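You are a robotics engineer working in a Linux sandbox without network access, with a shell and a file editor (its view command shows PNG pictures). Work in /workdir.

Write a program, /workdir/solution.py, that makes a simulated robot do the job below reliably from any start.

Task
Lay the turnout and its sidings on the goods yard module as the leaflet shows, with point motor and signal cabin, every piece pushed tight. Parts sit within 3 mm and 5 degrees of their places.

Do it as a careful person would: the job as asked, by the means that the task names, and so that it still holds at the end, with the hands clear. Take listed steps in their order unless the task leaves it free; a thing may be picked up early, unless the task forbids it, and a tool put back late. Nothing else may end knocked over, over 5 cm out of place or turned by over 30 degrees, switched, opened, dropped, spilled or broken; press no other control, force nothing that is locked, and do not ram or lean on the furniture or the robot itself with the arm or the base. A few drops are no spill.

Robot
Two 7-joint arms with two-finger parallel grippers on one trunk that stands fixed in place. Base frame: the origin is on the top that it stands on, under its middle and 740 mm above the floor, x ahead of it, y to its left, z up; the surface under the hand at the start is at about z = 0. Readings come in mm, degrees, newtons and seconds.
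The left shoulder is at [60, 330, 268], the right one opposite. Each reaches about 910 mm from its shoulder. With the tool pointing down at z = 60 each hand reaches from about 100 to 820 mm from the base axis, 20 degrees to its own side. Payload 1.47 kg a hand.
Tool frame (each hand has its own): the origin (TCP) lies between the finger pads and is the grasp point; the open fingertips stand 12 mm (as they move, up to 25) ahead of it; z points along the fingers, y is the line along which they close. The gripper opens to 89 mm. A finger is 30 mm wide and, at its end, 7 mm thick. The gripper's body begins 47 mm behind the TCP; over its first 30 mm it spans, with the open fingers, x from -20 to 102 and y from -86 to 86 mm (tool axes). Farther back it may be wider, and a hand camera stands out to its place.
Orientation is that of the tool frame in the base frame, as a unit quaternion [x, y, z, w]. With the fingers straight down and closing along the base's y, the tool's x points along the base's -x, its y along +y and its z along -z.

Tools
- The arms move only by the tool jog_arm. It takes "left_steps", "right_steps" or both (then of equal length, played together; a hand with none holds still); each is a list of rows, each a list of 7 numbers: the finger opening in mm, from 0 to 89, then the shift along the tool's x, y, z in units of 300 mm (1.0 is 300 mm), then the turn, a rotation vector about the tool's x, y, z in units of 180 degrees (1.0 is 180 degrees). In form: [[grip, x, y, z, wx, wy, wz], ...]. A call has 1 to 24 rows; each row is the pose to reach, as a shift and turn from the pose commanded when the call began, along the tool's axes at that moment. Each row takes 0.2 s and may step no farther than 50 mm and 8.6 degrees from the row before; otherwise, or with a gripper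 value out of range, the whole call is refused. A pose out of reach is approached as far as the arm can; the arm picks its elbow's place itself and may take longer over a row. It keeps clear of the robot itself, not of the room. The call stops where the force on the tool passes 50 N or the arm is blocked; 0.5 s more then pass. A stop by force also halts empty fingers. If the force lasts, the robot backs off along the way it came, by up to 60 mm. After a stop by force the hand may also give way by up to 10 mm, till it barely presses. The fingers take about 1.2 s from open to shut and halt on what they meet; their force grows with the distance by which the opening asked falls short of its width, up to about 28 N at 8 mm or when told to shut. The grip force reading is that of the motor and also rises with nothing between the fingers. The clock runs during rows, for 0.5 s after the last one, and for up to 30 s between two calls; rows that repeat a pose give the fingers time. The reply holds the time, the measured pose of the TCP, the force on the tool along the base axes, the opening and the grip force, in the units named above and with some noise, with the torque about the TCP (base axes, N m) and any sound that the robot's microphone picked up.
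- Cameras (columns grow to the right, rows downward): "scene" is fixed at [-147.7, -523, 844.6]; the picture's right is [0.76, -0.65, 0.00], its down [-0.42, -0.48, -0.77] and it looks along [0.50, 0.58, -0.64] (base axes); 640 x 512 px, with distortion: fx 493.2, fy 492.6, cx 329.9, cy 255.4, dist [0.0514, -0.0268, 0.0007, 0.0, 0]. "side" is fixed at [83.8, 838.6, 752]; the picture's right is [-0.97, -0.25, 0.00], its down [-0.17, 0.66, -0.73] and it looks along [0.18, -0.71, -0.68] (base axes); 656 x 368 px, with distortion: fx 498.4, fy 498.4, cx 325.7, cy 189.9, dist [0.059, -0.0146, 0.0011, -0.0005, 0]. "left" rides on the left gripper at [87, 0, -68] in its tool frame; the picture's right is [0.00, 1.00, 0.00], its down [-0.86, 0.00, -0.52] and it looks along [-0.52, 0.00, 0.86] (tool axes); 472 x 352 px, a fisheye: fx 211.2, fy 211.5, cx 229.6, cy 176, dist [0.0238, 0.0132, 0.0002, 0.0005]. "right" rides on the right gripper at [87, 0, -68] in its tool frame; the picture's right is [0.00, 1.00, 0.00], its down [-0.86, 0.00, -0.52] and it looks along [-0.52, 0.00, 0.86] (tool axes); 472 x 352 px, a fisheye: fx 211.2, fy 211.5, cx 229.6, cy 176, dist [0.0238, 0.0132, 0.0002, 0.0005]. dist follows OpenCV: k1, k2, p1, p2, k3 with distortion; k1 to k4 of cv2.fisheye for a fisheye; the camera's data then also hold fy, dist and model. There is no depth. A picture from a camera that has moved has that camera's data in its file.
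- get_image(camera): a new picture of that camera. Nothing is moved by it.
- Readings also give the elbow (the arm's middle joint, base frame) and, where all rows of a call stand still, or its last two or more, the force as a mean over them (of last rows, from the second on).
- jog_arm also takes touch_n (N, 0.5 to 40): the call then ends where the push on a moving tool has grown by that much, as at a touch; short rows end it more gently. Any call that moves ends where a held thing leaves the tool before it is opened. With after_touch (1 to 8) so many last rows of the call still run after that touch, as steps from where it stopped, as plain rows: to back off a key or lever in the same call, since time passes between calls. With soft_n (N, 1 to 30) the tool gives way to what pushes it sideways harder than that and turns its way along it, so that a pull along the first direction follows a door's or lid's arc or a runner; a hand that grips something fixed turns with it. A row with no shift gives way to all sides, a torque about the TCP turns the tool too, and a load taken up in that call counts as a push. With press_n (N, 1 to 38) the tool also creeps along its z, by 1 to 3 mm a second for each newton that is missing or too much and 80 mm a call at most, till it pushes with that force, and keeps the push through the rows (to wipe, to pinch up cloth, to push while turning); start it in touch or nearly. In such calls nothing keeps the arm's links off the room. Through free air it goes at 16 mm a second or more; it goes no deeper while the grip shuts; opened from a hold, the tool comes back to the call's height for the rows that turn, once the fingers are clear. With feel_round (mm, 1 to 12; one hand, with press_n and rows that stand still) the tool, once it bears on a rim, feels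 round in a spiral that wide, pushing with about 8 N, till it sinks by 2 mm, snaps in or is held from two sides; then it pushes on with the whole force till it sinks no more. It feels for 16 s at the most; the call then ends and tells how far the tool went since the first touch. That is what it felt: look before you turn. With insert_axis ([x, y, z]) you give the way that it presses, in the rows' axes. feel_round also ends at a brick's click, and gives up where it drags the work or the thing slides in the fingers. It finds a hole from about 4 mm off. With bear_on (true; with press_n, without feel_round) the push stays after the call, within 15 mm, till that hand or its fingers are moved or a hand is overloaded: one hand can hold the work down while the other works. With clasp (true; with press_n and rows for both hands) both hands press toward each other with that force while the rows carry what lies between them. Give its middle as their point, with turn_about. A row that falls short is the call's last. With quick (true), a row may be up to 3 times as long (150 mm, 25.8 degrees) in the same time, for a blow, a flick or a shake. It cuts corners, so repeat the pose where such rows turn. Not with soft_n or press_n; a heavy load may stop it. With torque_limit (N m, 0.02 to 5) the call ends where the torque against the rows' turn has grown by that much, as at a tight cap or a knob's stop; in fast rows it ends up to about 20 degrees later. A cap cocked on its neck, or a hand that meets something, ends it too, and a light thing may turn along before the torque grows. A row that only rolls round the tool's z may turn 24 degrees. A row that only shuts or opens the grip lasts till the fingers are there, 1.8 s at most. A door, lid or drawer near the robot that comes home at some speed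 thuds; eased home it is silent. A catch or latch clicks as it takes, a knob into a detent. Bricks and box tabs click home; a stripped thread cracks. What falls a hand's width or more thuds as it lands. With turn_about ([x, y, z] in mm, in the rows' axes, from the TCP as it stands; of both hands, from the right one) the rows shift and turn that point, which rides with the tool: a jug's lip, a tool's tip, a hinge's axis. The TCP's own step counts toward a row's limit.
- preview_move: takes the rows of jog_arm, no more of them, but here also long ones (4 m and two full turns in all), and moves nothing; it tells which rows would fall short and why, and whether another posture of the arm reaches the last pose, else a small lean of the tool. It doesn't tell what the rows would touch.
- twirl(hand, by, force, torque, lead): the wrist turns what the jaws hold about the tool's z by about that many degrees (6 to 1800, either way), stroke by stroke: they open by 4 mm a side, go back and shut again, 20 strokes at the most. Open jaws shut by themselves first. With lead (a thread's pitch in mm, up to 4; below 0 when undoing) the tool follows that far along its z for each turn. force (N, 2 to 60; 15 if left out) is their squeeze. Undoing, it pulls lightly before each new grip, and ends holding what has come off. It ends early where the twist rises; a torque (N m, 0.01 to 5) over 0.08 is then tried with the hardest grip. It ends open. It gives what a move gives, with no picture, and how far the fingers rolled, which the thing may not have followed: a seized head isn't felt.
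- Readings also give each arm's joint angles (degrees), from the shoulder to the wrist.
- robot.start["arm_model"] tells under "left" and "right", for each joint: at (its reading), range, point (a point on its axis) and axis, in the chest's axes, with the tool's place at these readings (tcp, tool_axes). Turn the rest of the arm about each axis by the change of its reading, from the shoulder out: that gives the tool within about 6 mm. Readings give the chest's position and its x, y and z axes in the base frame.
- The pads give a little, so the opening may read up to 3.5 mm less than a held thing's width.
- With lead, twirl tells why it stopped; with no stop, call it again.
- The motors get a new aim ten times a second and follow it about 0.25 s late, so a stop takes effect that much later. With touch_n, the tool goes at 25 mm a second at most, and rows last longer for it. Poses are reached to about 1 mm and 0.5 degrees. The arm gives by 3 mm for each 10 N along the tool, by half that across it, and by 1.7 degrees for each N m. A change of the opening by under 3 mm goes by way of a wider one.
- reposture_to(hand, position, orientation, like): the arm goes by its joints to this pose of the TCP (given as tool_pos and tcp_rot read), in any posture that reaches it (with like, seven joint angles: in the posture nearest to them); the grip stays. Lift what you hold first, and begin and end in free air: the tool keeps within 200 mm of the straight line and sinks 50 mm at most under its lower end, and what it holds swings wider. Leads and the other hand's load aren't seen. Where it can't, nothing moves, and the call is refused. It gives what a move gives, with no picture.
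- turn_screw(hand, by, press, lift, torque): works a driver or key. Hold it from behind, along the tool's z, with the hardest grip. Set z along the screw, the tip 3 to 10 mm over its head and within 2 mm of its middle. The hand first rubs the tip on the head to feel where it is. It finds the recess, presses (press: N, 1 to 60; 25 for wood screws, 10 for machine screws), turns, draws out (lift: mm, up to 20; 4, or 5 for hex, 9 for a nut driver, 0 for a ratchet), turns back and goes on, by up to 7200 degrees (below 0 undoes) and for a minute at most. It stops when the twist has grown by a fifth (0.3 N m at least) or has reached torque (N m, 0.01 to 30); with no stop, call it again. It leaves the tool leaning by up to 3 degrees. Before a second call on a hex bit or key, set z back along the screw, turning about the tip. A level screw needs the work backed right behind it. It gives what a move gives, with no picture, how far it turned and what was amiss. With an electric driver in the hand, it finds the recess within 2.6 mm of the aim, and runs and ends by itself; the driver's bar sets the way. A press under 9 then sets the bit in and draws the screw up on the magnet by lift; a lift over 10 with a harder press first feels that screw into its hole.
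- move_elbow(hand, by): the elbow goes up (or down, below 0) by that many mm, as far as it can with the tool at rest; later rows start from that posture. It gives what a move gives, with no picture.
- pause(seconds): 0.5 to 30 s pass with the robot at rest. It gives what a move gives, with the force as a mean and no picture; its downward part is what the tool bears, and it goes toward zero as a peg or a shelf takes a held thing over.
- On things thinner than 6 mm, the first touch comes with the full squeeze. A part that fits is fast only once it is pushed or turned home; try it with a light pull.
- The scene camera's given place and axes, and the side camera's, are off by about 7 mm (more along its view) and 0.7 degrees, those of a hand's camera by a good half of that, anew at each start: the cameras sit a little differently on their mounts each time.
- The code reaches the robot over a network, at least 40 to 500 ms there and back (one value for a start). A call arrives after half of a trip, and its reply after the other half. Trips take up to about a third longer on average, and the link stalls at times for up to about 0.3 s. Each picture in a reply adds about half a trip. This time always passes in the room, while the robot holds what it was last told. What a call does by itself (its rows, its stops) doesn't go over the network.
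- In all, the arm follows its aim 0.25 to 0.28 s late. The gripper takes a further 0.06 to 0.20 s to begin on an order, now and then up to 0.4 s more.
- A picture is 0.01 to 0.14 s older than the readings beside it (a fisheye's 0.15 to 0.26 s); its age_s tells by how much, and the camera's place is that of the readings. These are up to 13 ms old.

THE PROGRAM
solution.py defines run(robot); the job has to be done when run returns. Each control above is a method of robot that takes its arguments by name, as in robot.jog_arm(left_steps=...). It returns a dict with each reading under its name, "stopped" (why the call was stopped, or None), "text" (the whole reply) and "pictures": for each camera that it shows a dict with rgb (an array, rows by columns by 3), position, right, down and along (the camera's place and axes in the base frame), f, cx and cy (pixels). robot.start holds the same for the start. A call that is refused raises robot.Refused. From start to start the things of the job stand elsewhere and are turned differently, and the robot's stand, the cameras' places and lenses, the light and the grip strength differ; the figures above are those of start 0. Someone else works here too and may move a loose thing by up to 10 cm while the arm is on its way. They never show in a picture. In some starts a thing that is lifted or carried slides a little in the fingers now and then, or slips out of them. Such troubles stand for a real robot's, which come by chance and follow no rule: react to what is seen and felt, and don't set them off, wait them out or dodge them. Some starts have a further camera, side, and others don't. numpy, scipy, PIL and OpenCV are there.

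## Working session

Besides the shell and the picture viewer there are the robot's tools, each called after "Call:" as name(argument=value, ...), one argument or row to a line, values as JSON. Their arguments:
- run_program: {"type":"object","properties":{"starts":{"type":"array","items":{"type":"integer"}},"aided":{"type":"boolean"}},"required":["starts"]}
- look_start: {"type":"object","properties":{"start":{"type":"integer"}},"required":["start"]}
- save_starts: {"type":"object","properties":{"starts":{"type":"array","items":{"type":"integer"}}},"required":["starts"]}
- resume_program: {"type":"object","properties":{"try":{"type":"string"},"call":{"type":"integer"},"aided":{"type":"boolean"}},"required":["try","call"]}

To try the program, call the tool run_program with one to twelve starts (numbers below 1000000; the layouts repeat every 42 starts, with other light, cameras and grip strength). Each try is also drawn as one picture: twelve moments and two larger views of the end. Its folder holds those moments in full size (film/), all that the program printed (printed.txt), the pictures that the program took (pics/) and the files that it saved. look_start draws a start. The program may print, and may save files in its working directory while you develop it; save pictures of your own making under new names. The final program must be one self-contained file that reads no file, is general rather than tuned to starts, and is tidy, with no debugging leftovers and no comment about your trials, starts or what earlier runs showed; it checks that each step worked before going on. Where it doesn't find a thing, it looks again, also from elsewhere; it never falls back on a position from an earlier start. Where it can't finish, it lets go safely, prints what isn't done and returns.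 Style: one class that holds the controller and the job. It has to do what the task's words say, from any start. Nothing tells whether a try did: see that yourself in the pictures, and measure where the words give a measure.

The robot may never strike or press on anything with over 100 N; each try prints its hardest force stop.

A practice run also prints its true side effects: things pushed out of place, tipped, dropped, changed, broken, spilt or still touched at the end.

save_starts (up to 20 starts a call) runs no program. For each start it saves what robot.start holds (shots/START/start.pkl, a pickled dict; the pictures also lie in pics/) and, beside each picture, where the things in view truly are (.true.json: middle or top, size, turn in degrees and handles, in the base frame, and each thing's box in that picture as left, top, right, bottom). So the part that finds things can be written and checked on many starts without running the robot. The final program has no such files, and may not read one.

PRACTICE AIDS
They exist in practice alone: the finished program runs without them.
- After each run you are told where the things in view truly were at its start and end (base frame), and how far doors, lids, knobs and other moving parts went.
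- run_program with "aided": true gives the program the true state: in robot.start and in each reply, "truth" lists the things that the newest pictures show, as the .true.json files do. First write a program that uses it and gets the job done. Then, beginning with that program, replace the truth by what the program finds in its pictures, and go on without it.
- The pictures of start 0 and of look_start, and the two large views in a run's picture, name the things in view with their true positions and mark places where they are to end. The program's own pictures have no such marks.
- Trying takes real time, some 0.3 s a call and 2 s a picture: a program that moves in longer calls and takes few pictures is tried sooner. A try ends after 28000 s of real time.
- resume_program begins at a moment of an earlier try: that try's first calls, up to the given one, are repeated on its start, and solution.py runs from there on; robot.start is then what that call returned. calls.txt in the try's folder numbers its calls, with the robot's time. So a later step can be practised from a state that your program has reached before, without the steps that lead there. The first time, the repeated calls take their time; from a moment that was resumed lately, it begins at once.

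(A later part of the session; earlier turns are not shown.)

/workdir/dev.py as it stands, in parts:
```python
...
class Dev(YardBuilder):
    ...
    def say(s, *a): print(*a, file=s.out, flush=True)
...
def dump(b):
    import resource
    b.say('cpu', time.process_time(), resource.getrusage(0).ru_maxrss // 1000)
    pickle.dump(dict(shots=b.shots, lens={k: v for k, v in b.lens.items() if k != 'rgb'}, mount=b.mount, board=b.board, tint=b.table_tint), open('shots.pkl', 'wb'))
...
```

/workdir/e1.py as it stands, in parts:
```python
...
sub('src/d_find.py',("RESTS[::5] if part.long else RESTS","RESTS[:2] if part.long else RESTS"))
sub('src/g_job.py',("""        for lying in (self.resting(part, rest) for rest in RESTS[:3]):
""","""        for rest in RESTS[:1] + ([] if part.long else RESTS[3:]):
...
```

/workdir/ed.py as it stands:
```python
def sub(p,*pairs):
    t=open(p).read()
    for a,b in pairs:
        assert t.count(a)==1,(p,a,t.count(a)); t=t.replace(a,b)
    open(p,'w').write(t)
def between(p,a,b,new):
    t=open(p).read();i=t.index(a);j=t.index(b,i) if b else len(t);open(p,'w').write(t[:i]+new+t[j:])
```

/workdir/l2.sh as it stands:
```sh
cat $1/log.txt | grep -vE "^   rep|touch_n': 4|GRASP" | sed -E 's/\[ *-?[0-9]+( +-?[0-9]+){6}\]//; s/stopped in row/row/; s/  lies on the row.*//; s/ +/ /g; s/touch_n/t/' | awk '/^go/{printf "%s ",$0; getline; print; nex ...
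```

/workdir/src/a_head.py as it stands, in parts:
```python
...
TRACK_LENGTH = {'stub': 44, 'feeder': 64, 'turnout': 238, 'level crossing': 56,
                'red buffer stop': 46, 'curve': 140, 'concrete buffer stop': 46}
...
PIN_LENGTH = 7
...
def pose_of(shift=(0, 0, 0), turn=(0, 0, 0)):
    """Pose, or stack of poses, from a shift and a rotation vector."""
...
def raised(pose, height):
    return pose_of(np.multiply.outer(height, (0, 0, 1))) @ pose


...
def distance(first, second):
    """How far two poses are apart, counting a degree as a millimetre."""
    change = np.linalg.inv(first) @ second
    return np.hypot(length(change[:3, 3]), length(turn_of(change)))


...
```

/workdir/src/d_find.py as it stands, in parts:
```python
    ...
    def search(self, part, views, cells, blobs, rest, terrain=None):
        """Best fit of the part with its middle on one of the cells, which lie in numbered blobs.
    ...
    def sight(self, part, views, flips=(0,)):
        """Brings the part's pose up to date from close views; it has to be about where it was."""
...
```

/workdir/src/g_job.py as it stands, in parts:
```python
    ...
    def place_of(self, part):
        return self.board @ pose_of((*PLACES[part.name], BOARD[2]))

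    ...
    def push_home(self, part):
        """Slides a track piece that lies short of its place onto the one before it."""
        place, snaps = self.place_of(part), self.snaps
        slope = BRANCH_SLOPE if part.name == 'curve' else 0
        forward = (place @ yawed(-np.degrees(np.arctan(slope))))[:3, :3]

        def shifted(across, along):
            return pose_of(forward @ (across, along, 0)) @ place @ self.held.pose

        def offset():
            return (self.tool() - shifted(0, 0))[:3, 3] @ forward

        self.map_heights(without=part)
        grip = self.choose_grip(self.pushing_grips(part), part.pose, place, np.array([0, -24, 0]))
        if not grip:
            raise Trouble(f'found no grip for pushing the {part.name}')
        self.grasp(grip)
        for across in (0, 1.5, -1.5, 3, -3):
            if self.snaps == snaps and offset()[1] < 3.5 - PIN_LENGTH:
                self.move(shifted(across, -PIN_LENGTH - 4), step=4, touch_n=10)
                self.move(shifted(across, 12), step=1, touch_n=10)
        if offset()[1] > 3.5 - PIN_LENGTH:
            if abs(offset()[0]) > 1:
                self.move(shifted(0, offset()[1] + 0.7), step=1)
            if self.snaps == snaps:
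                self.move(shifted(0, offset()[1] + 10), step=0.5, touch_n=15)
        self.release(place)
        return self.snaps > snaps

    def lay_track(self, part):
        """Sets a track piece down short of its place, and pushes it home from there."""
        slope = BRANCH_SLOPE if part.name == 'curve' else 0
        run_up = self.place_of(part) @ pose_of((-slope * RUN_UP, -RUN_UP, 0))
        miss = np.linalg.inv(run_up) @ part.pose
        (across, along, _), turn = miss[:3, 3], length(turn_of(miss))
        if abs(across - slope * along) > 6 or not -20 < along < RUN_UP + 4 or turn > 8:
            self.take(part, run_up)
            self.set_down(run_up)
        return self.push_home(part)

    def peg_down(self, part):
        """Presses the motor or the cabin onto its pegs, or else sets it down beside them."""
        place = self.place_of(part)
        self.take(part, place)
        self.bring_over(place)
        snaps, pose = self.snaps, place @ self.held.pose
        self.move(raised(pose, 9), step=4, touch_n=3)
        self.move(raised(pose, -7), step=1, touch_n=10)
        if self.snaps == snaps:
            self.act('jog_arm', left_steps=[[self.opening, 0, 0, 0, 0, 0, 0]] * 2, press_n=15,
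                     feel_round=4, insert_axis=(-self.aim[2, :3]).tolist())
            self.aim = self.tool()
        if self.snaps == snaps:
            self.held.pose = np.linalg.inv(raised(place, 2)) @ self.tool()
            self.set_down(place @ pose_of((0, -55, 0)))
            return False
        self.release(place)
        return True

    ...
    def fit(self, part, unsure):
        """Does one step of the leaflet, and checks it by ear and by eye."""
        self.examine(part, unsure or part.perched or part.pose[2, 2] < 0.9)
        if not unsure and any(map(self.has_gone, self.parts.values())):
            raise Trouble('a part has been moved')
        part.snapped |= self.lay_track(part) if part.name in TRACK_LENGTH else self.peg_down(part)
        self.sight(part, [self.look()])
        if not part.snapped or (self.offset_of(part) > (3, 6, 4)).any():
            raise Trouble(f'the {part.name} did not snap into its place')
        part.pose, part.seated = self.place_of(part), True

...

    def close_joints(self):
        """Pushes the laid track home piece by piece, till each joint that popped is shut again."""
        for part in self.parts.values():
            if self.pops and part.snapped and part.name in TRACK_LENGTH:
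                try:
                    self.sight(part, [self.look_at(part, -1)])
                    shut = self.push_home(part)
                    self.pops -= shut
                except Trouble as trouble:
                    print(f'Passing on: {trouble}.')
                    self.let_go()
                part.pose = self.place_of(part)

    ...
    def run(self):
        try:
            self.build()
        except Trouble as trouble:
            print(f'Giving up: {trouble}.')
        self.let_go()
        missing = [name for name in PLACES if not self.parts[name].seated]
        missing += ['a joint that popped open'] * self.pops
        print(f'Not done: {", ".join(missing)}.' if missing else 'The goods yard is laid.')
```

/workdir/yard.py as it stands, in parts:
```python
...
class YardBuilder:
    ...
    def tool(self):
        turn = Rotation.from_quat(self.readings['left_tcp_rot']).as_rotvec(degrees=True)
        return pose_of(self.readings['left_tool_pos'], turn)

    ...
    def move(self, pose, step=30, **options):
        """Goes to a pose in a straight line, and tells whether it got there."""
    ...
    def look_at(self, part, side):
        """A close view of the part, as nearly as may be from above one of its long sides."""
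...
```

```bash
cd /workdir && sed -n 176,300p runs/037_start2/log.txt | sed -E 's/ +/ /g' | cut -c1-220
```

```text
== concrete buffer stop
 rep 416 [172.5, -71.7, 132.2] 11.0 [ 70 4 14 130 -23 57 -52] F [-0.6, -0.8, 0.3] o 30.9 
 rep 420 [220.4, 15.0, 86.7] 5.0 [ 58 -8 5 152 1 36 -28] F [0.6, 1.0, 0.2] o 30.9 
 fit con [38, 39] q2.42 s9495 d [0.3 0.4 0. ] [0. 0. 2.6]
 fit con [38, 39] q0.81 s3317 d [-0.3 -5.3 0. ] [0. 0. 2.3]
GRASP con(123.9 -67.2 7.8) yaw 98 lean -15 w22.0 o31.0 cost3.9 [ 0. -13.5 10.7] to [ 362. -110.2]
 jog 428 [219.6, 15.9, 86.7] [-0.2 0.2 0.1] [ 58 -8 5 152 1 36 -28] F [0.1, 0.0, -0.4] o 30.9 
 rep 429 [122.9, -63.2, 90.8] 3.0 [ 78 9 3 128 -1 58 -1] F [-0.2, -0.1, 0.2] o 30.9 
 fit con [40] q2.19 s4115 d [0.3 0.7 0. ] [0. 0. 0.6]
 fit con [38, 39, 40] q2.33 s13406 d [-0.1 -0.4 0. ] [ 0. 0. -0.]
 jog 433 [122.9, -61.8, 70.7] [-0.5 1.2 -0.1] [ 78 12 3 129 -1 54 0] F [-0.4, -0.1, -0.7] o 30.9 
 jog 436 {'touch_n': 4} [123.2, -63.2, 31.3] [-0.2 -0.2 0.5] [ 77 17 4 130 -2 48 1] F [0.1, -0.1, 0.1] o 30.9 
 jog 438 [123.4, -63.3, 31.3] [-0. -0.3 0.5] [ 77 17 4 130 -2 48 1] F [-0.8, 0.5, 0.2] o 22.0 
 jog 440 [123.3, -62.3, 43.4] [-0.1 0.7 0.1] [ 77 15 4 130 -1 50 0] F [-0.8, -0.6, -0.6] o 22.0 
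 jog 444 [305.3, -118.1, 57.1] [ 1.1 -0.6 -0.4] [ 66 30 -3 103 -4 60 -20] F [-0.5, -0.7, 0.1] o 22.0 
 jog 448 [362.7, -126.0, 64.6] [ 0.7 0. -0.7] [ 63 36 -5 94 -5 64 -28] F [0.4, 0.0, 0.0] o 22.0 
 jog 453 {'touch_n': 3} [362.5, -125.9, 43.6] [0.5 0.1 4.3] [ 63 38 -5 94 -5 61 -28] F [-1.3, 1.1, 0.4] o 22.0 ["stopped in row 21 lies on the row's line, as far along as the tool got"]
 jog 454 [362.5, -125.9, 43.5] [ 0.5 0.1 -0.1] [ 63 38 -5 94 -5 61 -28] F [-0.4, 0.5, -0.3] o 31.1 
 jog 456 [363.4, -127.2, 103.1] [ 1.4 -1.2 -0.5] [ 63 32 -4 92 -6 69 -28] F [-0.5, -0.7, 0.2] o 31.1 
GRASP con(362.5 -129.5 0.0) yaw -90 lean 0 w22.0 o31.0 cost1.3 [ 0. -24. 9.] to [362. -84.2]
 jog 457 [363.3, -127.2, 102.7] [ 1.3 -1.2 -0.9] [ 63 33 -4 92 -6 69 -28] F [0.4, 0.3, -0.7] o 31.1 
 rep 462 [362.8, -134.2, 99.6] 2.0 [ 59 24 -2 106 1 49 146] F [0.6, 0.7, 0.0] o 31.1 
 fit con [41] q3.18 s5767 d [ 0.2 -1.6 0. ] [0. 0. 0.2] off [ 0.7 -27.5 0. ] 0.2
 jog 464 [364.0, -135.7, 80.3] [ 1.3 -0.1 0.5] [ 58 27 -2 107 1 47 146] F [0.2, -0.1, -0.1] o 31.1 
 jog 468 {'touch_n': 4} [363.2, -135.8, 40.3] [ 0.5 -0.2 0.5] [ 59 31 -2 108 1 42 146] F [0.2, -0.5, -0.4] o 31.1 
 jog 470 [363.1, -135.7, 40.1] [ 0.4 -0.1 0.3] [ 59 31 -2 108 1 42 146] F [0.7, -0.4, 0.5] o 21.9 
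 jog 471 {'touch_n': 10} [361.2, -119.1, 40.2] [-0.8 0.1 0.1] [ 58 29 -2 112 2 40 145] F [0.3, 0.2, -0.1] o 21.9 
 jog 475 {'touch_n': 10} [360.8, -109.4, 40.7] [ -1.2 -13.2 0.6] [ 58 27 -2 114 2 39 144] F [1.4, -2.3, -0.5] o 21.9 ['heard: snap', "stopped in row 18 lies on the row's line, as far along as the tool got"]
 jog 476 [361.5, -109.6, 40.4] [-0.5 -0.9 0.3] [ 57 27 -2 114 2 39 144] F [0.2, -1.7, -0.3] o 21.9 
 jog 478 [361.7, -109.3, 40.3] [-0.3 -0.6 0.2] [ 57 27 -2 114 2 39 144] F [-0.3, 0.2, 0.1] o 30.8 
 jog 479 [362.3, -109.5, 100.5] [ 0.3 -0.8 0.4] [ 58 21 -2 112 1 47 144] F [0.5, -0.3, -0.4] o 30.8 
 fit con [42] q2.46 s4428 d [0.6 0.3 0. ] [ 0. 0. -0.] off [ 0.1 -1.1 0. ] -0.0
== point motor
 rep 483 [242.7, 78.3, 84.7] 2.0 [ 56 -16 -2 160 -1 36 144] F [-0.1, 0.6, -0.4] o 30.8 
 rep 486 [152.4, 78.4, 109.2] 2.0 [ 51 -32 21 166 15 46 148] F [0.3, -0.7, -0.1] o 30.8 
 fit poi [43, 44] q2.58 s5777 d [-0.4 0.1 0. ] [ 0. 0. -0.4]
 fit poi [43, 44] q2.29 s5158 d [ 0.4 -0.1 0. ] [ 0. 0. -0.7]
GRASP poi(165.0 166.9 -178.6) yaw -179 lean -15 w42.0 o51.0 cost4.2 [-0.6 -0. 11. ] to [438.9 278. ]
 jog 492 [152.7, 78.1, 109.3] [-0. 0.1 -0.1] [ 51 -32 21 166 15 46 148] F [-0.4, 0.0, -0.3] o 51.1 
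 rep 496 [160.7, 166.5, 89.2] 1.0 [ 49 -38 -2 173 12 55 41] F [0.1, 0.0, -0.2] o 51.4 
 fit poi [45] q2.39 s3503 d [-0.2 0.2 0. ] [0. 0. 0.2]
 fit poi [43, 44, 45] q2.53 s9265 d [ 0.2 -0.1 0. ] [ 0. 0. -0.1]
 jog 500 [161.8, 167.0, 70.3] [1. 0.3 0.8] [ 49 -34 -2 175 13 50 40] F [0.6, 0.1, -0.5] o 51.0 
 jog 503 {'touch_n': 4} [160.6, 166.8, 30.1] [-0.2 0.1 0.6] [ 52 -22 -3 176 18 37 36] F [-0.5, -1.3, 0.4] o 51.0 
 jog 505 [160.9, 166.6, 29.9] [ 0.1 -0.1 0.4] [ 52 -22 -3 176 18 36 36] F [1.1, -0.7, 3.3] o 42.1 
 jog 507 [161.1, 166.9, 41.6] [ 0.3 0.2 -0.3] [ 51 -26 -2 176 16 40 37] F [0.6, -0.5, -0.4] o 42.1 
 jog 511 [264.4, 173.6, 44.2] [-0.1 -0.1 -0.8] [ 51 -18 -20 170 0 29 -30] F [0.2, 0.0, -0.4] o 42.1 
 jog 514 [364.2, 216.6, 68.8] [-0.6 -0.1 -0.6] [ 51 -16 -35 163 -18 24 -93] F [-0.5, -0.3, 1.2] o 42.1 
 jog 518 [436.8, 278.7, 65.8] [ 0.2 0.7 -0.2] [ 58 -6 -54 158 -30 12 -149] F [-0.2, -0.3, 0.7] o 42.1 
 jog 519 [436.4, 278.9, 63.3] [-0.2 0.9 -0.6] [ 58 -6 -55 158 -29 11 -150] F [0.2, -0.4, -0.9] o 42.1 
 jog 521 {'touch_n': 3} [436.9, 278.2, 51.3] [0.3 0.2 0.4] [ 61 -1 -56 159 -20 7 -156] F [-0.2, -0.1, -0.3] o 42.1 
 jog 523 {'touch_n': 10} [436.0, 277.8, 42.0] [-0.6 -0.2 7.1] [ 62 2 -54 160 -7 4 -165] F [1.3, -0.1, -3.1] o 42.1 ['heard: snap', "stopped in row 11 lies on the row's line, as far along as the tool got"]
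 jog 524 [436.0, 278.0, 43.1] [-0.6 -0. 1.1] [ 62 2 -55 160 -9 5 -164] F [-0.4, -0.8, 0.6] o 51.2 ['heard: pop']
 jog 526 [436.0, 277.9, 101.5] [-0.6 -0.1 -0.5] [ 56 -17 -52 157 -39 24 -143] F [-1.3, -0.3, -0.2] o 51.2 
 fit poi [46] q2.51 s3704 d [-0.9 0.4 0. ] [0. 0. 0.7] off [-1.5 0.2 0. ] 0.7
 rep 530 [395.7, 365.9, 96.5] 0.0 [ 16 -13 -23 154 -8 38 -150] F [0.9, 0.0, 0.3] o 51.2 
 fit fee [47] q2.29 s6388 d [ 0. -0.1 0. ] [ 0. 0. -0.3] off [ 0. -0.1 0. ] -0.3
GRASP fee(405.9 329.2 -0.2) yaw -90 lean 0 w22.0 o31.0 cost1.4 [ 0. -24.9 10. ] to [405.9 357.8]
 jog 534 [395.4, 366.0, 96.0] [-0.1 0.2 -0.5] [ 16 -13 -23 154 -8 38 -150] F [-1.2, 1.1, 0.4] o 31.1 
 rep 540 [405.8, 333.5, 99.6] 1.0 [ -2 -11 1 152 0 39 89] F [-0.8, -0.2, -0.8] o 31.1 
 fit fee [48] q2.07 s4259 d [ 0.2 -1. 0. ] [ 0. 0. -0.] off [ 0.2 -1.1 0. ] -0.3
 fit fee [47, 48] q2.23 s10635 d [-0.1 0.4 0. ] [0. 0. 0.1] off [ 0.1 -0.7 0. ] -0.2
 jog 544 [406.1, 332.5, 80.2] [ 0. -0.6 0.4] [ -2 -8 1 153 0 35 89] F [-0.4, -0.1, 1.2] o 31.1 
 jog 547 {'touch_n': 4} [406.4, 332.9, 39.6] [ 0.3 -0.2 -0.2] [ -2 0 1 154 0 26 89] F [-0.2, 0.1, -0.6] o 31.1 
 jog 548 [406.1, 333.1, 39.5] [ 0. 0. -0.3] [ -2 0 1 154 0 26 89] F [-2.7, 1.0, 0.2] o 22.1 
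 jog 552 {'touch_n': 15} [406.1, 333.2, 39.5] [ 0.2 -9.9 0. ] [ -2 0 1 154 1 26 89] F [-0.7, 0.2, -0.2] o 22.1 ["stopped in row 15 lies on the row's line, as far along as the tool got"]
 jog 554 [406.0, 333.4, 38.5] [-0.1 0.2 -1.3] [ -2 0 1 154 1 26 89] F [-0.7, 0.0, -0.6] o 31.1 
 jog 555 [407.3, 333.5, 99.5] [ 1.2 0.3 -0.3] [ -2 -11 1 152 1 38 89] F [-0.3, -0.3, -1.3] o 31.1 
 rep 557 [268.5, 151.8, 90.7] 3.0 [ 57 -18 10 166 -51 50 136] F [-0.1, -0.1, 0.0] o 31.1 
 fit tur [49] q2.01 s15780 d [ 0.1 -2.2 0. ] [ 0. 0. -0.2] off [ 0.1 -2.2 0. ] -0.2
GRASP tur(392.6 176.1 -0.2) yaw -90 lean 45 w24.8 o33.8 cost4.7 [ -1.1 -51.9 11.4] to [405.9 293.8]
 jog 561 [268.6, 151.9, 90.6] [ 0.2 0.1 -0.2] [ 56 -19 10 166 -51 50 136] F [-0.4, 0.1, -0.4] o 34.0 
 rep 563 [405.5, 234.4, 102.7] 1.0 [ 33 11 3 131 -37 73 149] F [-0.5, 0.1, -0.5] o 34.0 
 fit tur [50] q2.40 s7705 d [0.2 1.9 0. ] [ 0. 0. -0.1] off [ 0.3 -0.3 -0. ] -0.4
 fit tur [49, 50] q2.12 s23417 d [ 0. -0.3 0. ] [0. 0. 0.1] off [ 0.3 -0.6 0. ] -0.3
 jog 567 [405.0, 235.9, 83.3] [-0.3 0.5 0.4] [ 33 13 3 132 -38 70 150] F [-0.4, 0.1, -0.4] o 34.0 
 jog 571 {'touch_n': 4} [405.5, 235.6, 42.3] [ 0.2 0.2 -0.6] [ 33 19 2 131 -40 65 154] F [0.3, 0.0, -0.1] o 34.0 
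 jog 573 [405.5, 235.6, 42.5] [ 0.2 0.2 -0.4] [ 33 19 2 132 -40 65 154] F [-1.1, -0.3, -0.2] o 23.7 
 jog 578 {'touch_n': 15} [405.4, 236.0, 42.8] [ 0.8 -9.6 0.3] [ 33 19 2 132 -40 64 154] F [-0.1, -13.9, -0.2] o 23.7 
 jog 580 [405.3, 235.9, 42.5] [-0.1 -0.1 -0.3] [ 33 19 2 132 -40 64 154] F [0.6, 0.4, 1.0] o 33.8 
 jog 581 [403.6, 244.0, 102.2] [-1.8 8. -0.6] [ 33 10 2 133 -38 72 148] F [-0.4, 0.1, 0.1] o 33.8 
 rep 583 [310.1, -61.5, 96.1] 1.0 [ 58 10 0 128 0 42 148] F [0.1, 0.2, 0.6] o 33.8 
 fit lev [51] q1.10 s2650 d [-0. 0.3 0. ] [ 0. 0. -0.2] off [-0. 0.3 0. ] -0.2
 jog 588 [310.2, -60.9, 96.6] [-0.3 -0.2 -0.1] [ 57 10 0 128 0 42 147] F [0.1, 0.2, 0.1] o 38.9 
 jog 589 [311.0, -59.0, 130.0] [0.5 1.7 0. ] [ 57 6 0 127 0 47 147] F [-0.4, 0.4, -0.5] o 38.9 
 rep 591 [310.5, -112.6, 97.0] 2.0 [ 59 17 2 118 -1 45 151] F [0.4, 0.3, 0.2] o 38.9 
 fit red [52] q2.46 s4944 d [0.2 0.2 0. ] [0. 0. 0.6] off [0.2 0.2 0. ] 0.6
GRASP red(406.1 -19.4 0.6) yaw 91 lean -30 w22.0 o28.0 cost5.2 [ -0. -26.1 12.4] to [406. -0.2]
 jog 595 [310.7, -112.0, 97.2] [ 0.1 -0.2 0.5] [ 59 17 2 118 -1 45 151] F [0.5, 0.4, -0.7] o 27.4 
 rep 599 [405.8, -28.5, 107.9] 2.0 [ 52 32 3 93 -18 81 -28] F [0.2, 0.2, -0.4] o 27.4 
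 fit red [53] q1.85 s3274 d [-0.4 0.3 0. ] [ 0. 0. -0.2] off [-0.2 0.5 0. ] 0.3
 fit red [52, 53] q2.20 s8176 d [ 0.2 -0.1 0. ] [ 0. 0. -0.3] off [-0.1 0.4 0. ] 0.1
 jog 603 [405.4, -28.3, 88.9] [-0.5 0.1 1. ] [ 51 34 3 94 -19 78 -28] F [0.6, 0.1, -0.9] o 27.4 
 jog 606 {'touch_n': 4} [406.1, -27.7, 47.7] [ 0.2 0.7 -0.2] [ 51 37 3 95 -20 74 -26] F [0.4, 0.3, 0.2] o 27.4 
 jog 608 [406.2, -27.8, 47.7] [ 0.3 0.6 -0.2] [ 51 37 3 95 -20 74 -26] F [-0.1, -1.1, 1.0] o 21.8 
 jog 613 {'touch_n': 15} [404.6, -27.3, 50.2] [-1.4 -9.5 2.5] [ 51 36 3 97 -20 72 -26] F [0.9, -13.3, -2.3] o 21.8 
 jog 615 [404.6, -27.2, 48.7] [ 0. 0.1 -1.5] [ 51 36 3 97 -20 72 -26] F [-0.7, 0.4, -0.2] o 27.9 
 jog 616 [405.1, -20.4, 107.1] [ 0.5 6.9 -3.1] [ 51 31 4 95 -19 80 -28] F [0.2, 0.2, 0.7] o 27.9 
 rep 619 [306.2, 60.5, 130.4] 0.0 [ 47 -12 0 147 0 44 -72] F [1.2, 0.2, -0.1] o 27.9 
 fit cur [54] q2.22 s8244 d [-0.6 -0.6 0. ] [ 0. 0. -0.2] off [-0.6 -0.6 0. ] -0.2
GRASP cur(369.6 -10.8 -0.2) yaw 86 lean 0 w22.5 o28.5 cost5.6 [ -16.2 -111.7 9.2] to [378.9 55.8]
 jog 624 [306.3, 60.3, 130.3] [-0.4 0.1 -0.4] [ 47 -12 0 147 0 45 -72] F [0.7, -0.3, 0.7] o 27.9 
 rep 626 [362.0, -57.3, 99.4] 3.0 [ 49 14 3 122 -1 44 -41] F [-0.4, -0.6, 0.4] o 27.9 
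 fit cur [55] q2.31 s7221 d [ 0.4 -1.2 0. ] [0. 0. 0.1] off [-0.2 -1.9 0. ] -0.1
 fit cur [54, 55] q2.27 s15428 d [-0.4 -0.8 0. ] [0. 0. 0.1] off [-0.6 -2.6 0. ] 0.0
 jog 629 [363.2, -60.3, 79.5] [ 1.1 -1.5 -0.3] [ 49 17 3 122 -2 41 -40] F [-0.7, 0.2, 0.3] o 27.9 
 jog 633 {'touch_n': 4} [361.6, -58.5, 39.2] [-0.5 0.3 -0.6] [ 49 21 3 124 -2 35 -40] F [-0.4, 0.7, 0.0] o 27.9 
 jog 634 [361.6, -58.6, 39.6] [-0.5 0.2 -0.2] [ 49 21 3 124 -2 35 -40] F [0.1, 0.1, 0.8] o 22.3 
 jog 639 {'touch_n': 15} [362.0, -58.2, 41.0] [-1.9 -9.4 1.4] [ 48 21 4 124 -2 34 -40] F [0.2, -1.1, -1.4] o 22.3 ["stopped in row 21 lies on the row's line, as far along as the tool got"]
 jog 641 [361.3, -57.9, 41.0] [-0.9 0.4 1.3] [ 49 21 4 124 -2 35 -40] F [0.6, 0.1, -0.1] o 28.4 
 jog 642 [361.2, -57.5, 101.4] [-1. 0.8 1.7] [ 48 14 4 122 -2 44 -40] F [-0.1, 0.6, 0.3] o 28.4 
 rep 644 [276.7, -20.5, 98.3] 7.0 [ 51 1 7 139 0 40 -31] F [-0.2, -0.1, -0.5] o 28.4 
 fit con [56] q2.43 s5114 d [-1.3 -0.3 0. ] [0. 0. 0.8] off [-1.3 -0.3 0. ] 0.8
GRASP con(360.6 -103.9 0.8) yaw 91 lean 0 w22.0 o31.0 cost1.3 [ 0. -24. 9.] to [362. -84.2]
 jog 648 [277.1, -20.5, 98.2] [-0.3 -0.1 -0.4] [ 51 1 7 139 0 40 -32] F [-0.1, 0.4, 0.2] o 31.2 
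 rep 650 [360.6, -108.1, 99.5] 0.0 [ 55 21 0 112 0 47 -34] F [-0.5, 0.2, -0.2] o 31.2 
 fit con [57] q1.86 s3005 d [0.4 0.9 0. ] [ 0. 0. -0.6] off [-1. 0.7 0. ] 0.2
 fit con [56, 57] q2.18 s8000 d [-0.3 -0.5 0. ] [0. 0. 0.1] off [-1.2 0.1 0. ] 0.3
 jog 653 [361.1, -108.1, 79.7] [ 0.3 -0.1 -0.1] [ 55 23 1 113 0 44 -34] F [-0.7, 0.4, 0.2] o 31.2 
 jog 657 {'touch_n': 4} [360.2, -108.2, 39.6] [-0.6 -0.2 -0.2] [ 55 27 1 114 -1 39 -34] F [-0.5, 0.5, -1.0] o 31.2 
 jog 658 [360.6, -108.7, 39.8] [-0.2 -0.7 0. ] [ 55 27 1 114 -1 39 -34] F [0.0, -0.6, 0.3] o 22.2 
 jog 659 [361.1, -108.7, 39.8] [-0.9 -0.7 0. ] [ 55 27 1 114 0 39 -34] F [-0.1, -3.3, -0.6] o 22.2 
 jog 664 {'touch_n': 15} [359.2, -107.7, 43.0] [-2.8 -9. 3.2] [ 54 26 2 115 0 38 -35] F [-0.3, -13.1, -1.5] o 22.2 ['heard: pop']
 jog 666 [359.1, -108.0, 42.5] [-0.1 -0.3 -0.5] [ 54 26 2 115 0 38 -35] F [0.2, 0.6, 0.8] o 31.3 
 jog 667 [362.8, -99.3, 99.3] [ 3.6 8.4 -3.7] [ 53 20 2 114 0 46 -35] F [-0.3, 0.7, -0.3] o 31.3 
```

```bash
cd /workdir && sed -n 301,644p runs/037_start2/log.txt | grep -E "^==|GRASP|heard|touch_n': 1[05]|OFFS|TROUB" | sed -E 's/\[ *-?[0-9]+( +-?[0-9]+){6}\]//; s/ +/ /g; s/ lies on the row.*//' | cut -c1-170; echo; grep -l "heard: pop\|heard:.*pop" runs/0[2-3]*/log.txt | tr '\n' ' '
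```

```text
== signal cabin
GRASP sig(274.1 379.6 34.9) yaw -55 lean 15 w28.0 o42.0 cost1.7 [ 0. -0. 36.8] to [357.9 322.4]
 jog 702 {'touch_n': 10} [357.9, 321.1, 57.5] [-0. 0.6 6.9] F [2.9, 3.5, 0.6] o 27.4 ['heard: snap', "stopped in row 13
GRASP fee(406.1 329.2 -0.1) yaw -90 lean 0 w22.0 o31.0 cost2.2 [ 0. -25.2 11.9] to [405.9 357.8]
 jog 722 [405.8, 333.5, 43.5] [-0.4 -0.1 -0.3] F [-0.8, -1.7, 0.7] o 21.7 ['heard: snap']
GRASP tur(391.5 176.4 -0.5) yaw -90 lean 45 w24.8 o33.8 cost4.7 [ -1.1 -51.9 11.4] to [405.9 293.8]
 jog 742 [403.9, 235.0, 43.5] [-0.5 -0.7 0.6] F [0.9, -0.2, 4.1] o 23.6 ['heard: pop']
 jog 747 {'touch_n': 15} [405.0, 236.0, 43.3] [ 0.4 -9. -0.2] F [0.0, -11.8, 0.7] o 23.2 
GRASP red(405.3 -19.3 0.5) yaw 90 lean -30 w22.0 o28.0 cost5.2 [ -0. -26.1 12.4] to [406. -0.2]
 jog 783 {'touch_n': 15} [404.8, -27.1, 49.7] [-1.2 -8.9 1.9] F [0.2, -13.3, -0.5] o 22.1 
GRASP cur(369.6 -10.1 -0.4) yaw -94 lean 15 w22.7 o31.7 cost5.3 [ -16.4 -115. 11.1] to [378.9 55.8]
 jog 813 {'touch_n': 15} [360.9, -61.9, 45.3] [-3.1 -9.2 2.2] F [-3.1, -13.4, -0.1] o 22.5 
GRASP con(360.4 -103.5 1.2) yaw 91 lean 0 w22.0 o31.0 cost1.3 [ -0. -24. 9.] to [362. -84.2]
 jog 843 {'touch_n': 15} [360.4, -107.2, 42.4] [-1.6 -9.7 3. ] F [-1.5, -14.2, -0.8] o 22.2 
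== inspect
OFFSETS [1.8 0.3 0.4] [2. 0. 0.4] [0.2 0. 0.2] [0.1 0.2 0.3]
== concrete buffer stop
GRASP con(360.3 -103.7 -0.4) yaw 90 lean 0 w22.0 o31.0 cost1.3 [ 0. -24. 9.] to [362. -84.2]
 jog 916 {'touch_n': 15} [359.4, -107.1, 43.2] [-2.6 -9.3 3.5] F [-0.5, -13.4, -0.1] o 21.8 
GRASP fee(405.8 329.4 -0.1) yaw 90 lean 0 w22.0 o28.0 cost3.0 [ -0. -25.2 11.9] to [405.9 357.8]
 jog 943 [406.0, 334.5, 43.4] [ 0.1 0.4 -0.4] F [0.6, -0.9, 0.0] o 22.0 ['heard: snap']
GRASP tur(392.5 176.6 -0.3) yaw -90 lean 45 w24.8 o33.8 cost4.7 [ -1.1 -51.9 11.4] to [405.9 293.8]
 jog 973 {'touch_n': 15} [405.0, 235.5, 43.6] [ 0.4 -9.5 0.1] F [1.3, -13.6, -1.0] o 23.1 
GRASP red(405.2 -19.5 0.8) yaw 91 lean -30 w22.0 o28.0 cost5.2 [ -0. -26.1 12.4] to [406. -0.2]
 jog 1008 {'touch_n': 15} [403.5, -26.6, 50.4] [-2.5 -9. 2.6] F [-0.4, -13.2, -0.6] o 21.9 ['heard: pop']
GRASP cur(367.7 -10.4 -0.8) yaw -94 lean 0 w22.5 o28.5 cost5.6 [ -16.2 -111.7 9.2] to [378.9 55.8]
 jog 1039 {'touch_n': 15} [362.7, -56.1, 43.1] [-1.5 -9. 3.3] F [-1.3, -16.2, -0.9] o 22.5 
GRASP con(362.7 -103.7 1.1) yaw -89 lean 0 w22.0 o31.0 cost1.3 [ 0. -24. 9.] to [362. -84.2]
 jog 1066 {'touch_n': 15} [359.1, -107.1, 42.8] [-2.9 -9.4 3.5] F [-0.6, -1.4, -0.8] o 21.9 ["stopped in row 22
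== inspect
OFFSETS [2.2 0.1 0. ] [2.8 0. 0.1] [0.1 0.1 0.3] [0.4 0.2 0.3]
== concrete buffer stop
GRASP con(359.1 -103.7 -0.1) yaw -90 lean 0 w22.0 o31.0 cost1.3 [ 0. -24. 9.] to [362. -84.2]
 jog 1142 {'touch_n': 15} [358.8, -107.5, 44.0] [-3.2 -9.3 3.9] F [-0.9, -14.1, -1.4] o 21.9 
GRASP fee(406.0 329.2 -0.5) yaw 90 lean 15 w22.0 o28.0 cost3.0 [ 0. -21.9 11.7] to [405.9 357.8]
 jog 1170 [405.9, 340.1, 42.6] [-0.1 -0.3 -0.2] F [0.1, -0.1, -0.1] o 21.9 ['heard: snap']
GRASP tur(391.4 176.8 -0.6) yaw -91 lean 45 w24.8 o33.8 cost4.7 [ -1.1 -51.9 11.4] to [405.9 293.8]
 jog 1200 {'touch_n': 15} [405.2, 235.0, 43.7] [ 0.6 -9.4 0.4] F [0.6, -14.4, 0.0] o 23.4 
GRASP red(406.2 -19.6 0.8) yaw 91 lean -30 w22.0 o28.0 cost5.2 [ -0. -26.1 12.4] to [406. -0.2]
 jog 1237 {'touch_n': 15} [404.2, -27.9, 49.6] [-1.8 -9.2 1.7] F [1.0, -14.6, -1.5] o 21.8 
GRASP cur(369.7 -10.2 -0.4) yaw 86 lean -15 w22.7 o31.7 cost5.3 [ -16.4 -115. 11.1] to [378.9 55.8]
 jog 1260 {'touch_n': 10} [360.7, -73.9, 43.4] [ 0.2 -0.4 0.1] F [0.5, 0.8, 0.1] o 22.1 ['heard: pop']
 jog 1263 {'touch_n': 10} [360.4, -72.2, 44.7] [ -3.9 -21.4 1.4] F [0.1, -0.7, -0.5] o 22.1 ["stopped in row 10
 jog 1264 {'touch_n': 10} [362.0, -73.4, 43.4] [-0. 0.3 0.1] F [-1.0, -0.2, 0.4] o 22.1 
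 jog 1266 {'touch_n': 10} [361.3, -72.0, 44.8] [ -4.5 -21. 1.5] F [-0.8, -2.2, -0.7] o 22.1 ["stopped in row 10
 jog 1268 {'touch_n': 10} [359.8, -72.7, 43.6] [0.8 0.5 0.3] F [1.0, 0.6, -0.1] o 22.1 
 jog 1270 {'touch_n': 10} [358.8, -71.9, 45.1] [ -4. -21.3 1.8] F [-0.1, -0.4, -1.0] o 22.1 ["stopped in row 10
 jog 1271 {'touch_n': 10} [363.1, -74.5, 43.7] [-0.4 -0.5 0.4] F [0.5, -0.9, -0.9] o 22.1 
 jog 1274 {'touch_n': 10} [362.9, -71.8, 44.4] [ -4.4 -20.5 1.1] F [-0.1, -2.0, -0.3] o 22.1 ["stopped in row 11
 jog 1275 {'touch_n': 10} [357.7, -72.1, 43.5] [0.1 0.9 0.2] F [1.5, 0.3, 0.6] o 22.1 
 jog 1278 {'touch_n': 10} [357.6, -71.5, 45.3] [ -3.7 -21.2 2. ] F [-0.9, -1.6, -0.6] o 22.1 ["stopped in row 10
GRASP con(356.4 -109.7 0.1) yaw -90 lean 0 w22.0 o31.0 cost1.3 [ 0. -24. 9.] to [362. -84.2]
 jog 1300 {'touch_n': 10} [362.1, -119.0, 40.0] [ 0.1 -0.2 0.1] F [0.3, 1.3, -0.5] o 22.0 
 jog 1303 {'touch_n': 10} [361.4, -115.3, 41.1] [ -0.6 -19.5 1.2] F [-0.6, -0.6, -0.1] o 22.0 ["stopped in row 12
 jog 1304 {'touch_n': 10} [363.8, -118.3, 39.9] [ 0.3 0.5 -0. ] F [-0.1, 1.5, 1.1] o 22.0 
 jog 1308 {'touch_n': 10} [361.9, -108.6, 40.6] [ -1.6 -12.8 0.7] F [0.8, -0.7, -1.4] o 22.0 ["stopped in row 19
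 jog 1313 {'touch_n': 15} [359.7, -107.8, 43.3] [-2.3 -9.2 3.4] F [-2.6, -16.4, -1.1] o 22.0 
== inspect
OFFSETS [1.6 0.3 0. ] [2. 0. 0.2] [0. 0.2 0.4] [0.1 0.1 0.1]

runs/021_start4/log.txt runs/022_start4/log.txt runs/028_start23/log.txt runs/030_start13/log.txt runs/037_start2/log.txt 
```

```bash
cd /workdir && for f in runs/02[4-9]*/log.txt runs/03*/log.txt; do awk -v f=$f '/^==/{t=$0} /heard.*pop/{print f, t, prev; print "      ", $0} {prev=$0}' $f; done | grep -v "037_start2" | sed -E 's/\[ *-?[0-9]+( +-?[0-9]+){6}\]//; s/ +/ /g; s/ lies on the row.*//' | cut -c1-220 | head -60
```

```text
runs/028_start23/log.txt == curve jog 504 {'touch_n': 10} [411.4, -15.4, 43.0] [ 0.3 0.2 -0. ] F [0.1, 0.6, 0.1] o 22.4 
 jog 507 {'touch_n': 10} [411.5, -11.4, 43.7] [ -3.3 -18.5 0.7] F [-0.7, 0.2, -0.2] o 22.4 ['heard: snap, pop, pop', "stopped in row 14
runs/030_start13/log.txt == red buffer stop jog 898 [455.6, 582.9, 40.0] [-0.5 -0.5 0.6] F [0.2, 0.1, 0.3] o 21.9 
 jog 901 [455.7, 583.2, 72.7] [-0.4 -0.2 0.2] F [0.1, -0.2, -0.6] o 21.9 ['heard: pop']
 jog 524 [436.0, 278.0, 43.1] [-0.6 -0. 1.1] F [-0.4, -0.8, 0.6] o 51.2 ['heard: pop']
 jog 664 {'touch_n': 15} [359.2, -107.7, 43.0] [-2.8 -9. 3.2] F [-0.3, -13.1, -1.5] o 22.2 ['heard: pop']
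 jog 742 [403.9, 235.0, 43.5] [-0.5 -0.7 0.6] F [0.9, -0.2, 4.1] o 23.6 ['heard: pop']
 jog 1008 {'touch_n': 15} [403.5, -26.6, 50.4] [-2.5 -9. 2.6] F [-0.4, -13.2, -0.6] o 21.9 ['heard: pop']
 jog 1260 {'touch_n': 10} [360.7, -73.9, 43.4] [ 0.2 -0.4 0.1] F [0.5, 0.8, 0.1] o 22.1 ['heard: pop']
```

```bash
cd /workdir && for r in 028_start23 030_start13 022_start4; do echo "#### $r"; n=$(grep -n "heard.*pop" runs/$r/log.txt | head -1 | cut -d: -f1); sed -n "$((n-8)),\$p" runs/$r/log.txt | grep -E "^==|GRASP|heard|touch_n': 1[058]|OFFS|TROUB" | sed -E 's/\[ *-?[0-9]+( +-?[0-9]+){6}\]//; s/ +/ /g; s/ lies on the row.*//; s/stopped in row/r/' | cut -c1-150 | head -24; done
```

```text
#### 028_start23
GRASP cur(416.0 13.6 0.0) yaw -95 lean 15 w22.5 o31.5 cost5.1 [ -15.9 -107.1 11.1] to [428.9 106. ]
 jog 504 {'touch_n': 10} [411.4, -15.4, 43.0] [ 0.3 0.2 -0. ] F [0.1, 0.6, 0.1] o 22.4 
 jog 507 {'touch_n': 10} [411.5, -11.4, 43.7] [ -3.3 -18.5 0.7] F [-0.7, 0.2, -0.2] o 22.4 ['heard: snap, pop, pop', "r 14
GRASP fee(455.2 379.6 -0.8) yaw 89 lean 0 w22.0 o31.0 cost1.4 [ 0. -24.9 10. ] to [455.9 408. ]
 jog 533 [455.9, 384.5, 40.3] [0.5 0.3 0.5] F [-0.5, -1.1, 0.3] o 22.2 ['heard: snap']
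GRASP tur(440.4 224.7 0.0) yaw 90 lean 0 w23.2 o32.2 cost1.4 [ -0.3 -24.9 9.1] to [455.9 344. ]
 jog 556 {'touch_n': 10} [455.6, 309.0, 40.1] [ 0.3 0.4 -0.1] F [-0.8, 0.6, 0.2] o 23.0 
 jog 561 {'touch_n': 10} [455.7, 321.4, 40.3] [ 0.4 -10.2 0.1] F [-0.6, -1.0, -0.4] o 23.0 ['heard: snap', "r 21
== concrete buffer stop
GRASP con(316.0 -82.5 -33.2) yaw -123 lean 0 w22.0 o36.0 cost1.4 [ 0. -24. 9.] to [412.1 -60. ]
GRASP con(412.1 -80.1 0.0) yaw 90 lean 0 w22.0 o31.0 cost1.3 [ -0. -24. 9.] to [412.1 -34. ]
 jog 621 {'touch_n': 10} [412.5, -68.9, 39.8] [ 0.4 0.3 -0.1] F [0.4, 0.7, 1.0] o 21.7 
 jog 626 {'touch_n': 10} [411.3, -57.6, 40.0] [ -0.8 -11.4 0.1] F [0.6, 0.1, 0.2] o 21.7 ['heard: snap', "r 20
== point motor
GRASP poi(192.4 240.3 -92.6) yaw 87 lean -30 w42.0 o56.0 cost2.9 [ 0.6 -0. 11.5] to [304.9 287.4]
GRASP poi(299.1 287.1 -0.2) yaw -0 lean 0 w42.0 o51.0 cost4.6 [0. 0. 9.5] to [488.9 328.2]
TROUBLE found no way to carry the point motor
== point motor
GRASP poi(298.7 287.4 -0.0) yaw 180 lean 0 w42.0 o56.0 cost1.9 [-0. -0. 9.5] to [304.9 287.4]
GRASP poi(298.5 287.3 -0.0) yaw -0 lean 0 w42.0 o51.0 cost6.6 [ 0. -0. 9.5] to [488.9 328.2]
TROUBLE found no way to carry the point motor
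== point motor
GRASP poi(299.1 287.3 -0.3) yaw 180 lean 0 w42.0 o56.0 cost1.9 [0. 0. 9.5] to [304.9 287.4]
GRASP poi(298.8 287.4 -0.0) yaw -0 lean 15 w42.0 o48.0 cost7.1 [ 0.6 0. 11. ] to [488.9 328.2]
#### 030_start13
 jog 901 [455.7, 583.2, 72.7] [-0.4 -0.2 0.2] F [0.1, -0.2, -0.6] o 21.9 ['heard: pop']
TROUBLE the red buffer stop slipped out of the fingers
== red buffer stop
TROUBLE found no grip on the red buffer stop
== red buffer stop
TROUBLE found no grip on the red buffer stop
== red buffer stop
TROUBLE found no grip on the red buffer stop
== red buffer stop
TROUBLE found no grip on the red buffer stop
#### 022_start4
 jog 674 [455.9, 481.3, 39.4] [ 0.2 -0.1 -0.4] F [0.6, -0.5, 0.6] o 21.9 ['heard: pop']
```

```bash
cd /workdir && python - <<'E'
import glob,re,numpy as np
rows=[];p15=[]
for f in sorted(glob.glob('runs/02[5-9]*/log.txt')+glob.glob('runs/03*/log.txt')):
    tag='';L=open(f).read().split('\n')
    for i,l in enumerate(L):
        if l.startswith('=='): tag=l[3:6]
        if 'snap' in l and 'heard' in l and tag in('poi','sig') and "touch_n': 10" in l:
            F=eval(re.search(r'F (\[.*?\])',l).group(1))
            z0=eval(re.search(r'\} (\[.*?\])',l).group(1)); 
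            m=re.search(r'(\[[-0-9., ]+\])',L[i+1]); z1=eval(m.group(1))
            rows.append((tag,*F,z1[2]-z0[2]))
        if "touch_n': 15" in l and '037_start2' not in f: p15.append((f[5:18],tag,'snap' in l))
for t in('poi','sig'):
    a=np.array([r[1:] for r in rows if r[0]==t]); print(t,len(a),np.percentile(a,[0,5,25,50,75,95,100],axis=0).round(1).T)
print(p15)
E
```

```text
poi 25 [[-0.8 -0.8 -0.3  0.   0.3  1.1  1.3]
 [-1.2 -0.9 -0.3  0.2  0.6  0.8  1. ]
 [-3.1 -3.  -0.1  0.5  0.9  1.1  1.1]
 [-0.4 -0.3 -0.1  0.   0.   0.7  1.1]]
sig 25 [[-1.  -0.7 -0.4 -0.2  0.2  1.   2.9]
 [-1.  -0.5 -0.4  0.1  0.6  1.6  3.5]
 [-1.4 -0.5  0.1  0.7  0.9  1.1  1.5]
 [-0.2 -0.1 -0.1  0.   0.   0.2  0.2]]
[]
```

```bash
cd /workdir && cp -r src src_v4 && python - <<'E'
from ed import sub
sub('src/g_job.py',
("""        for across in (0, 1.5, -1.5, 3, -3):
            if self.snaps == snaps and offset()[1] < 3.5 - PIN_LENGTH:
                self.move(shifted(across, -PIN_LENGTH - 4), step=4, touch_n=10)
                self.move(shifted(across, 12), step=1, touch_n=10)
        if offset()[1] > 3.5 - PIN_LENGTH:
            if abs(offset()[0]) > 1:
                self.move(shifted(0, offset()[1] + 0.7), step=1)
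            if self.snaps == snaps:
                self.move(shifted(0, offset()[1] + 10), step=0.5, touch_n=15)
        self.release(place)
""","""        clear, entered = -PIN_LENGTH - 4, -PIN_LENGTH / 2
        if self.snaps == snaps:
            push(0, max(offset()[1], clear))
        for across in (1.5, -1.5, 3, -3):
            if self.snaps == snaps and not part.snapped and offset()[1] < entered:
                push(across, clear)
        if offset()[1] > entered:
            if abs(offset()[0]) > 1:
                self.move(shifted(0, offset()[1] + 0.7), step=1)
            if self.snaps == snaps and not part.snapped:
                self.move(shifted(0, offset()[1] + 10), step=0.5, touch_n=15)
        self.release(place)
"""),
("""            return (self.tool() - shifted(0, 0))[:3, 3] @ forward

""","""            return (self.tool() - shifted(0, 0))[:3, 3] @ forward

        def push(across, start):
            self.move(shifted(across, start), step=4, touch_n=10)
            self.move(shifted(across, 12), step=1, touch_n=10)

"""),
("""        return self.push_home(part)

    def peg_down""","""        return self.push_home(part) or part.snapped

    def peg_down"""),
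("""        snaps, pose = self.snaps, place @ self.held.pose
""","""        snaps, pops, pose = self.snaps, self.pops, place @ self.held.pose
"""),
("""        self.release(place)
        return True
""","""        self.move(raised(self.aim, -1.5), step=1)
        self.release(place)
        return self.snaps - snaps > self.pops - pops
"""),
("part.snapped |= self.lay_track","part.snapped = self.lay_track"),
("""    def close_joints(self):
        \"\"\"Pushes the laid track home piece by piece, till each joint that popped is shut again.\"\"\"
        for part in self.parts.values():
            if self.pops and part.snapped and part.name in TRACK_LENGTH:
                try:
                    self.sight(part, [self.look_at(part, -1)])
                    shut = self.push_home(part)
                    self.pops -= shut
""","""    def open_joints(self):
        \"\"\"How many joints were heard to pop open and have not snapped shut since.\"\"\"
        return max(sum(part.snapped for part in self.parts.values()) - self.snaps + self.pops, 0)

    def close_joints(self):
        \"\"\"Pushes the laid track home piece by piece, till each joint that popped is shut again.\"\"\"
        for part in 2 * list(self.parts.values()):
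            if self.open_joints() and part.snapped and part.name in TRACK_LENGTH:
                try:
                    self.sight(part, [self.look_at(part, -1)])
                    self.push_home(part)
"""),
("['a joint that popped open'] * self.pops","['a joint that popped open'] * self.open_joints()"),
)
E
cat > x4.py <<'E'


class Pop(Dev):
    done = set()
    def release(s, target):
        part = s.held.part; near = distance(target, s.place_of(part)) < 1
        if near and part.name not in s.done:
            s.done.add(part.name); aim = s.aim.copy(); k = int(s.board[1, 3]) // 50 % 3
            d = {'concrete buffer stop': [(-5, 0, 0), (5, 0, 0), (0, -9, 0)][k], 'point motor': (0, 0, 4.5),
                 'level crossing': [(0, -9, 0), (0, 0, 4), (6, 0, 0)][k], 'curve': [None, (0, -9, 0), (0, 0, 5)][k]}.get(part.name)
            if d:
                s.say('DISTURB', part.name, d); s.move(pose_of(d) @ aim, step=1)
        super().release(target)
    def close_joints(s):
        s.say('OPEN before', s.open_joints()); super().close_joints(); s.say('OPEN after', s.open_joints())
def run(robot):
    b = Pop(robot)
    try: b.run()
    finally: dump(b)
E
python build.py dev.py x4.py && python - <<'E'
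import json,glob,re
for s in range(30):
    fs=glob.glob(f'/workdir/shots/{s}/pics/*scene.true.json')+glob.glob(f'/workdir/shots/{s}/*scene.true.json')
    if fs:
        t=open(fs[0]).read()
        j=json.loads(t); j=j if isinstance(j,list) else j.get('things',j)
        o=[x for x in j if 'oil' in str(x.get('name'))]
        print(s,o and [round(v) for v in (o[0].get('middle') or o[0].get('top'))][:2],end='; ')
E
```

```text
Traceback (most recent call last):
  File "<stdin>", line 8, in <module>
TypeError: 'NoneType' object is not iterable
```

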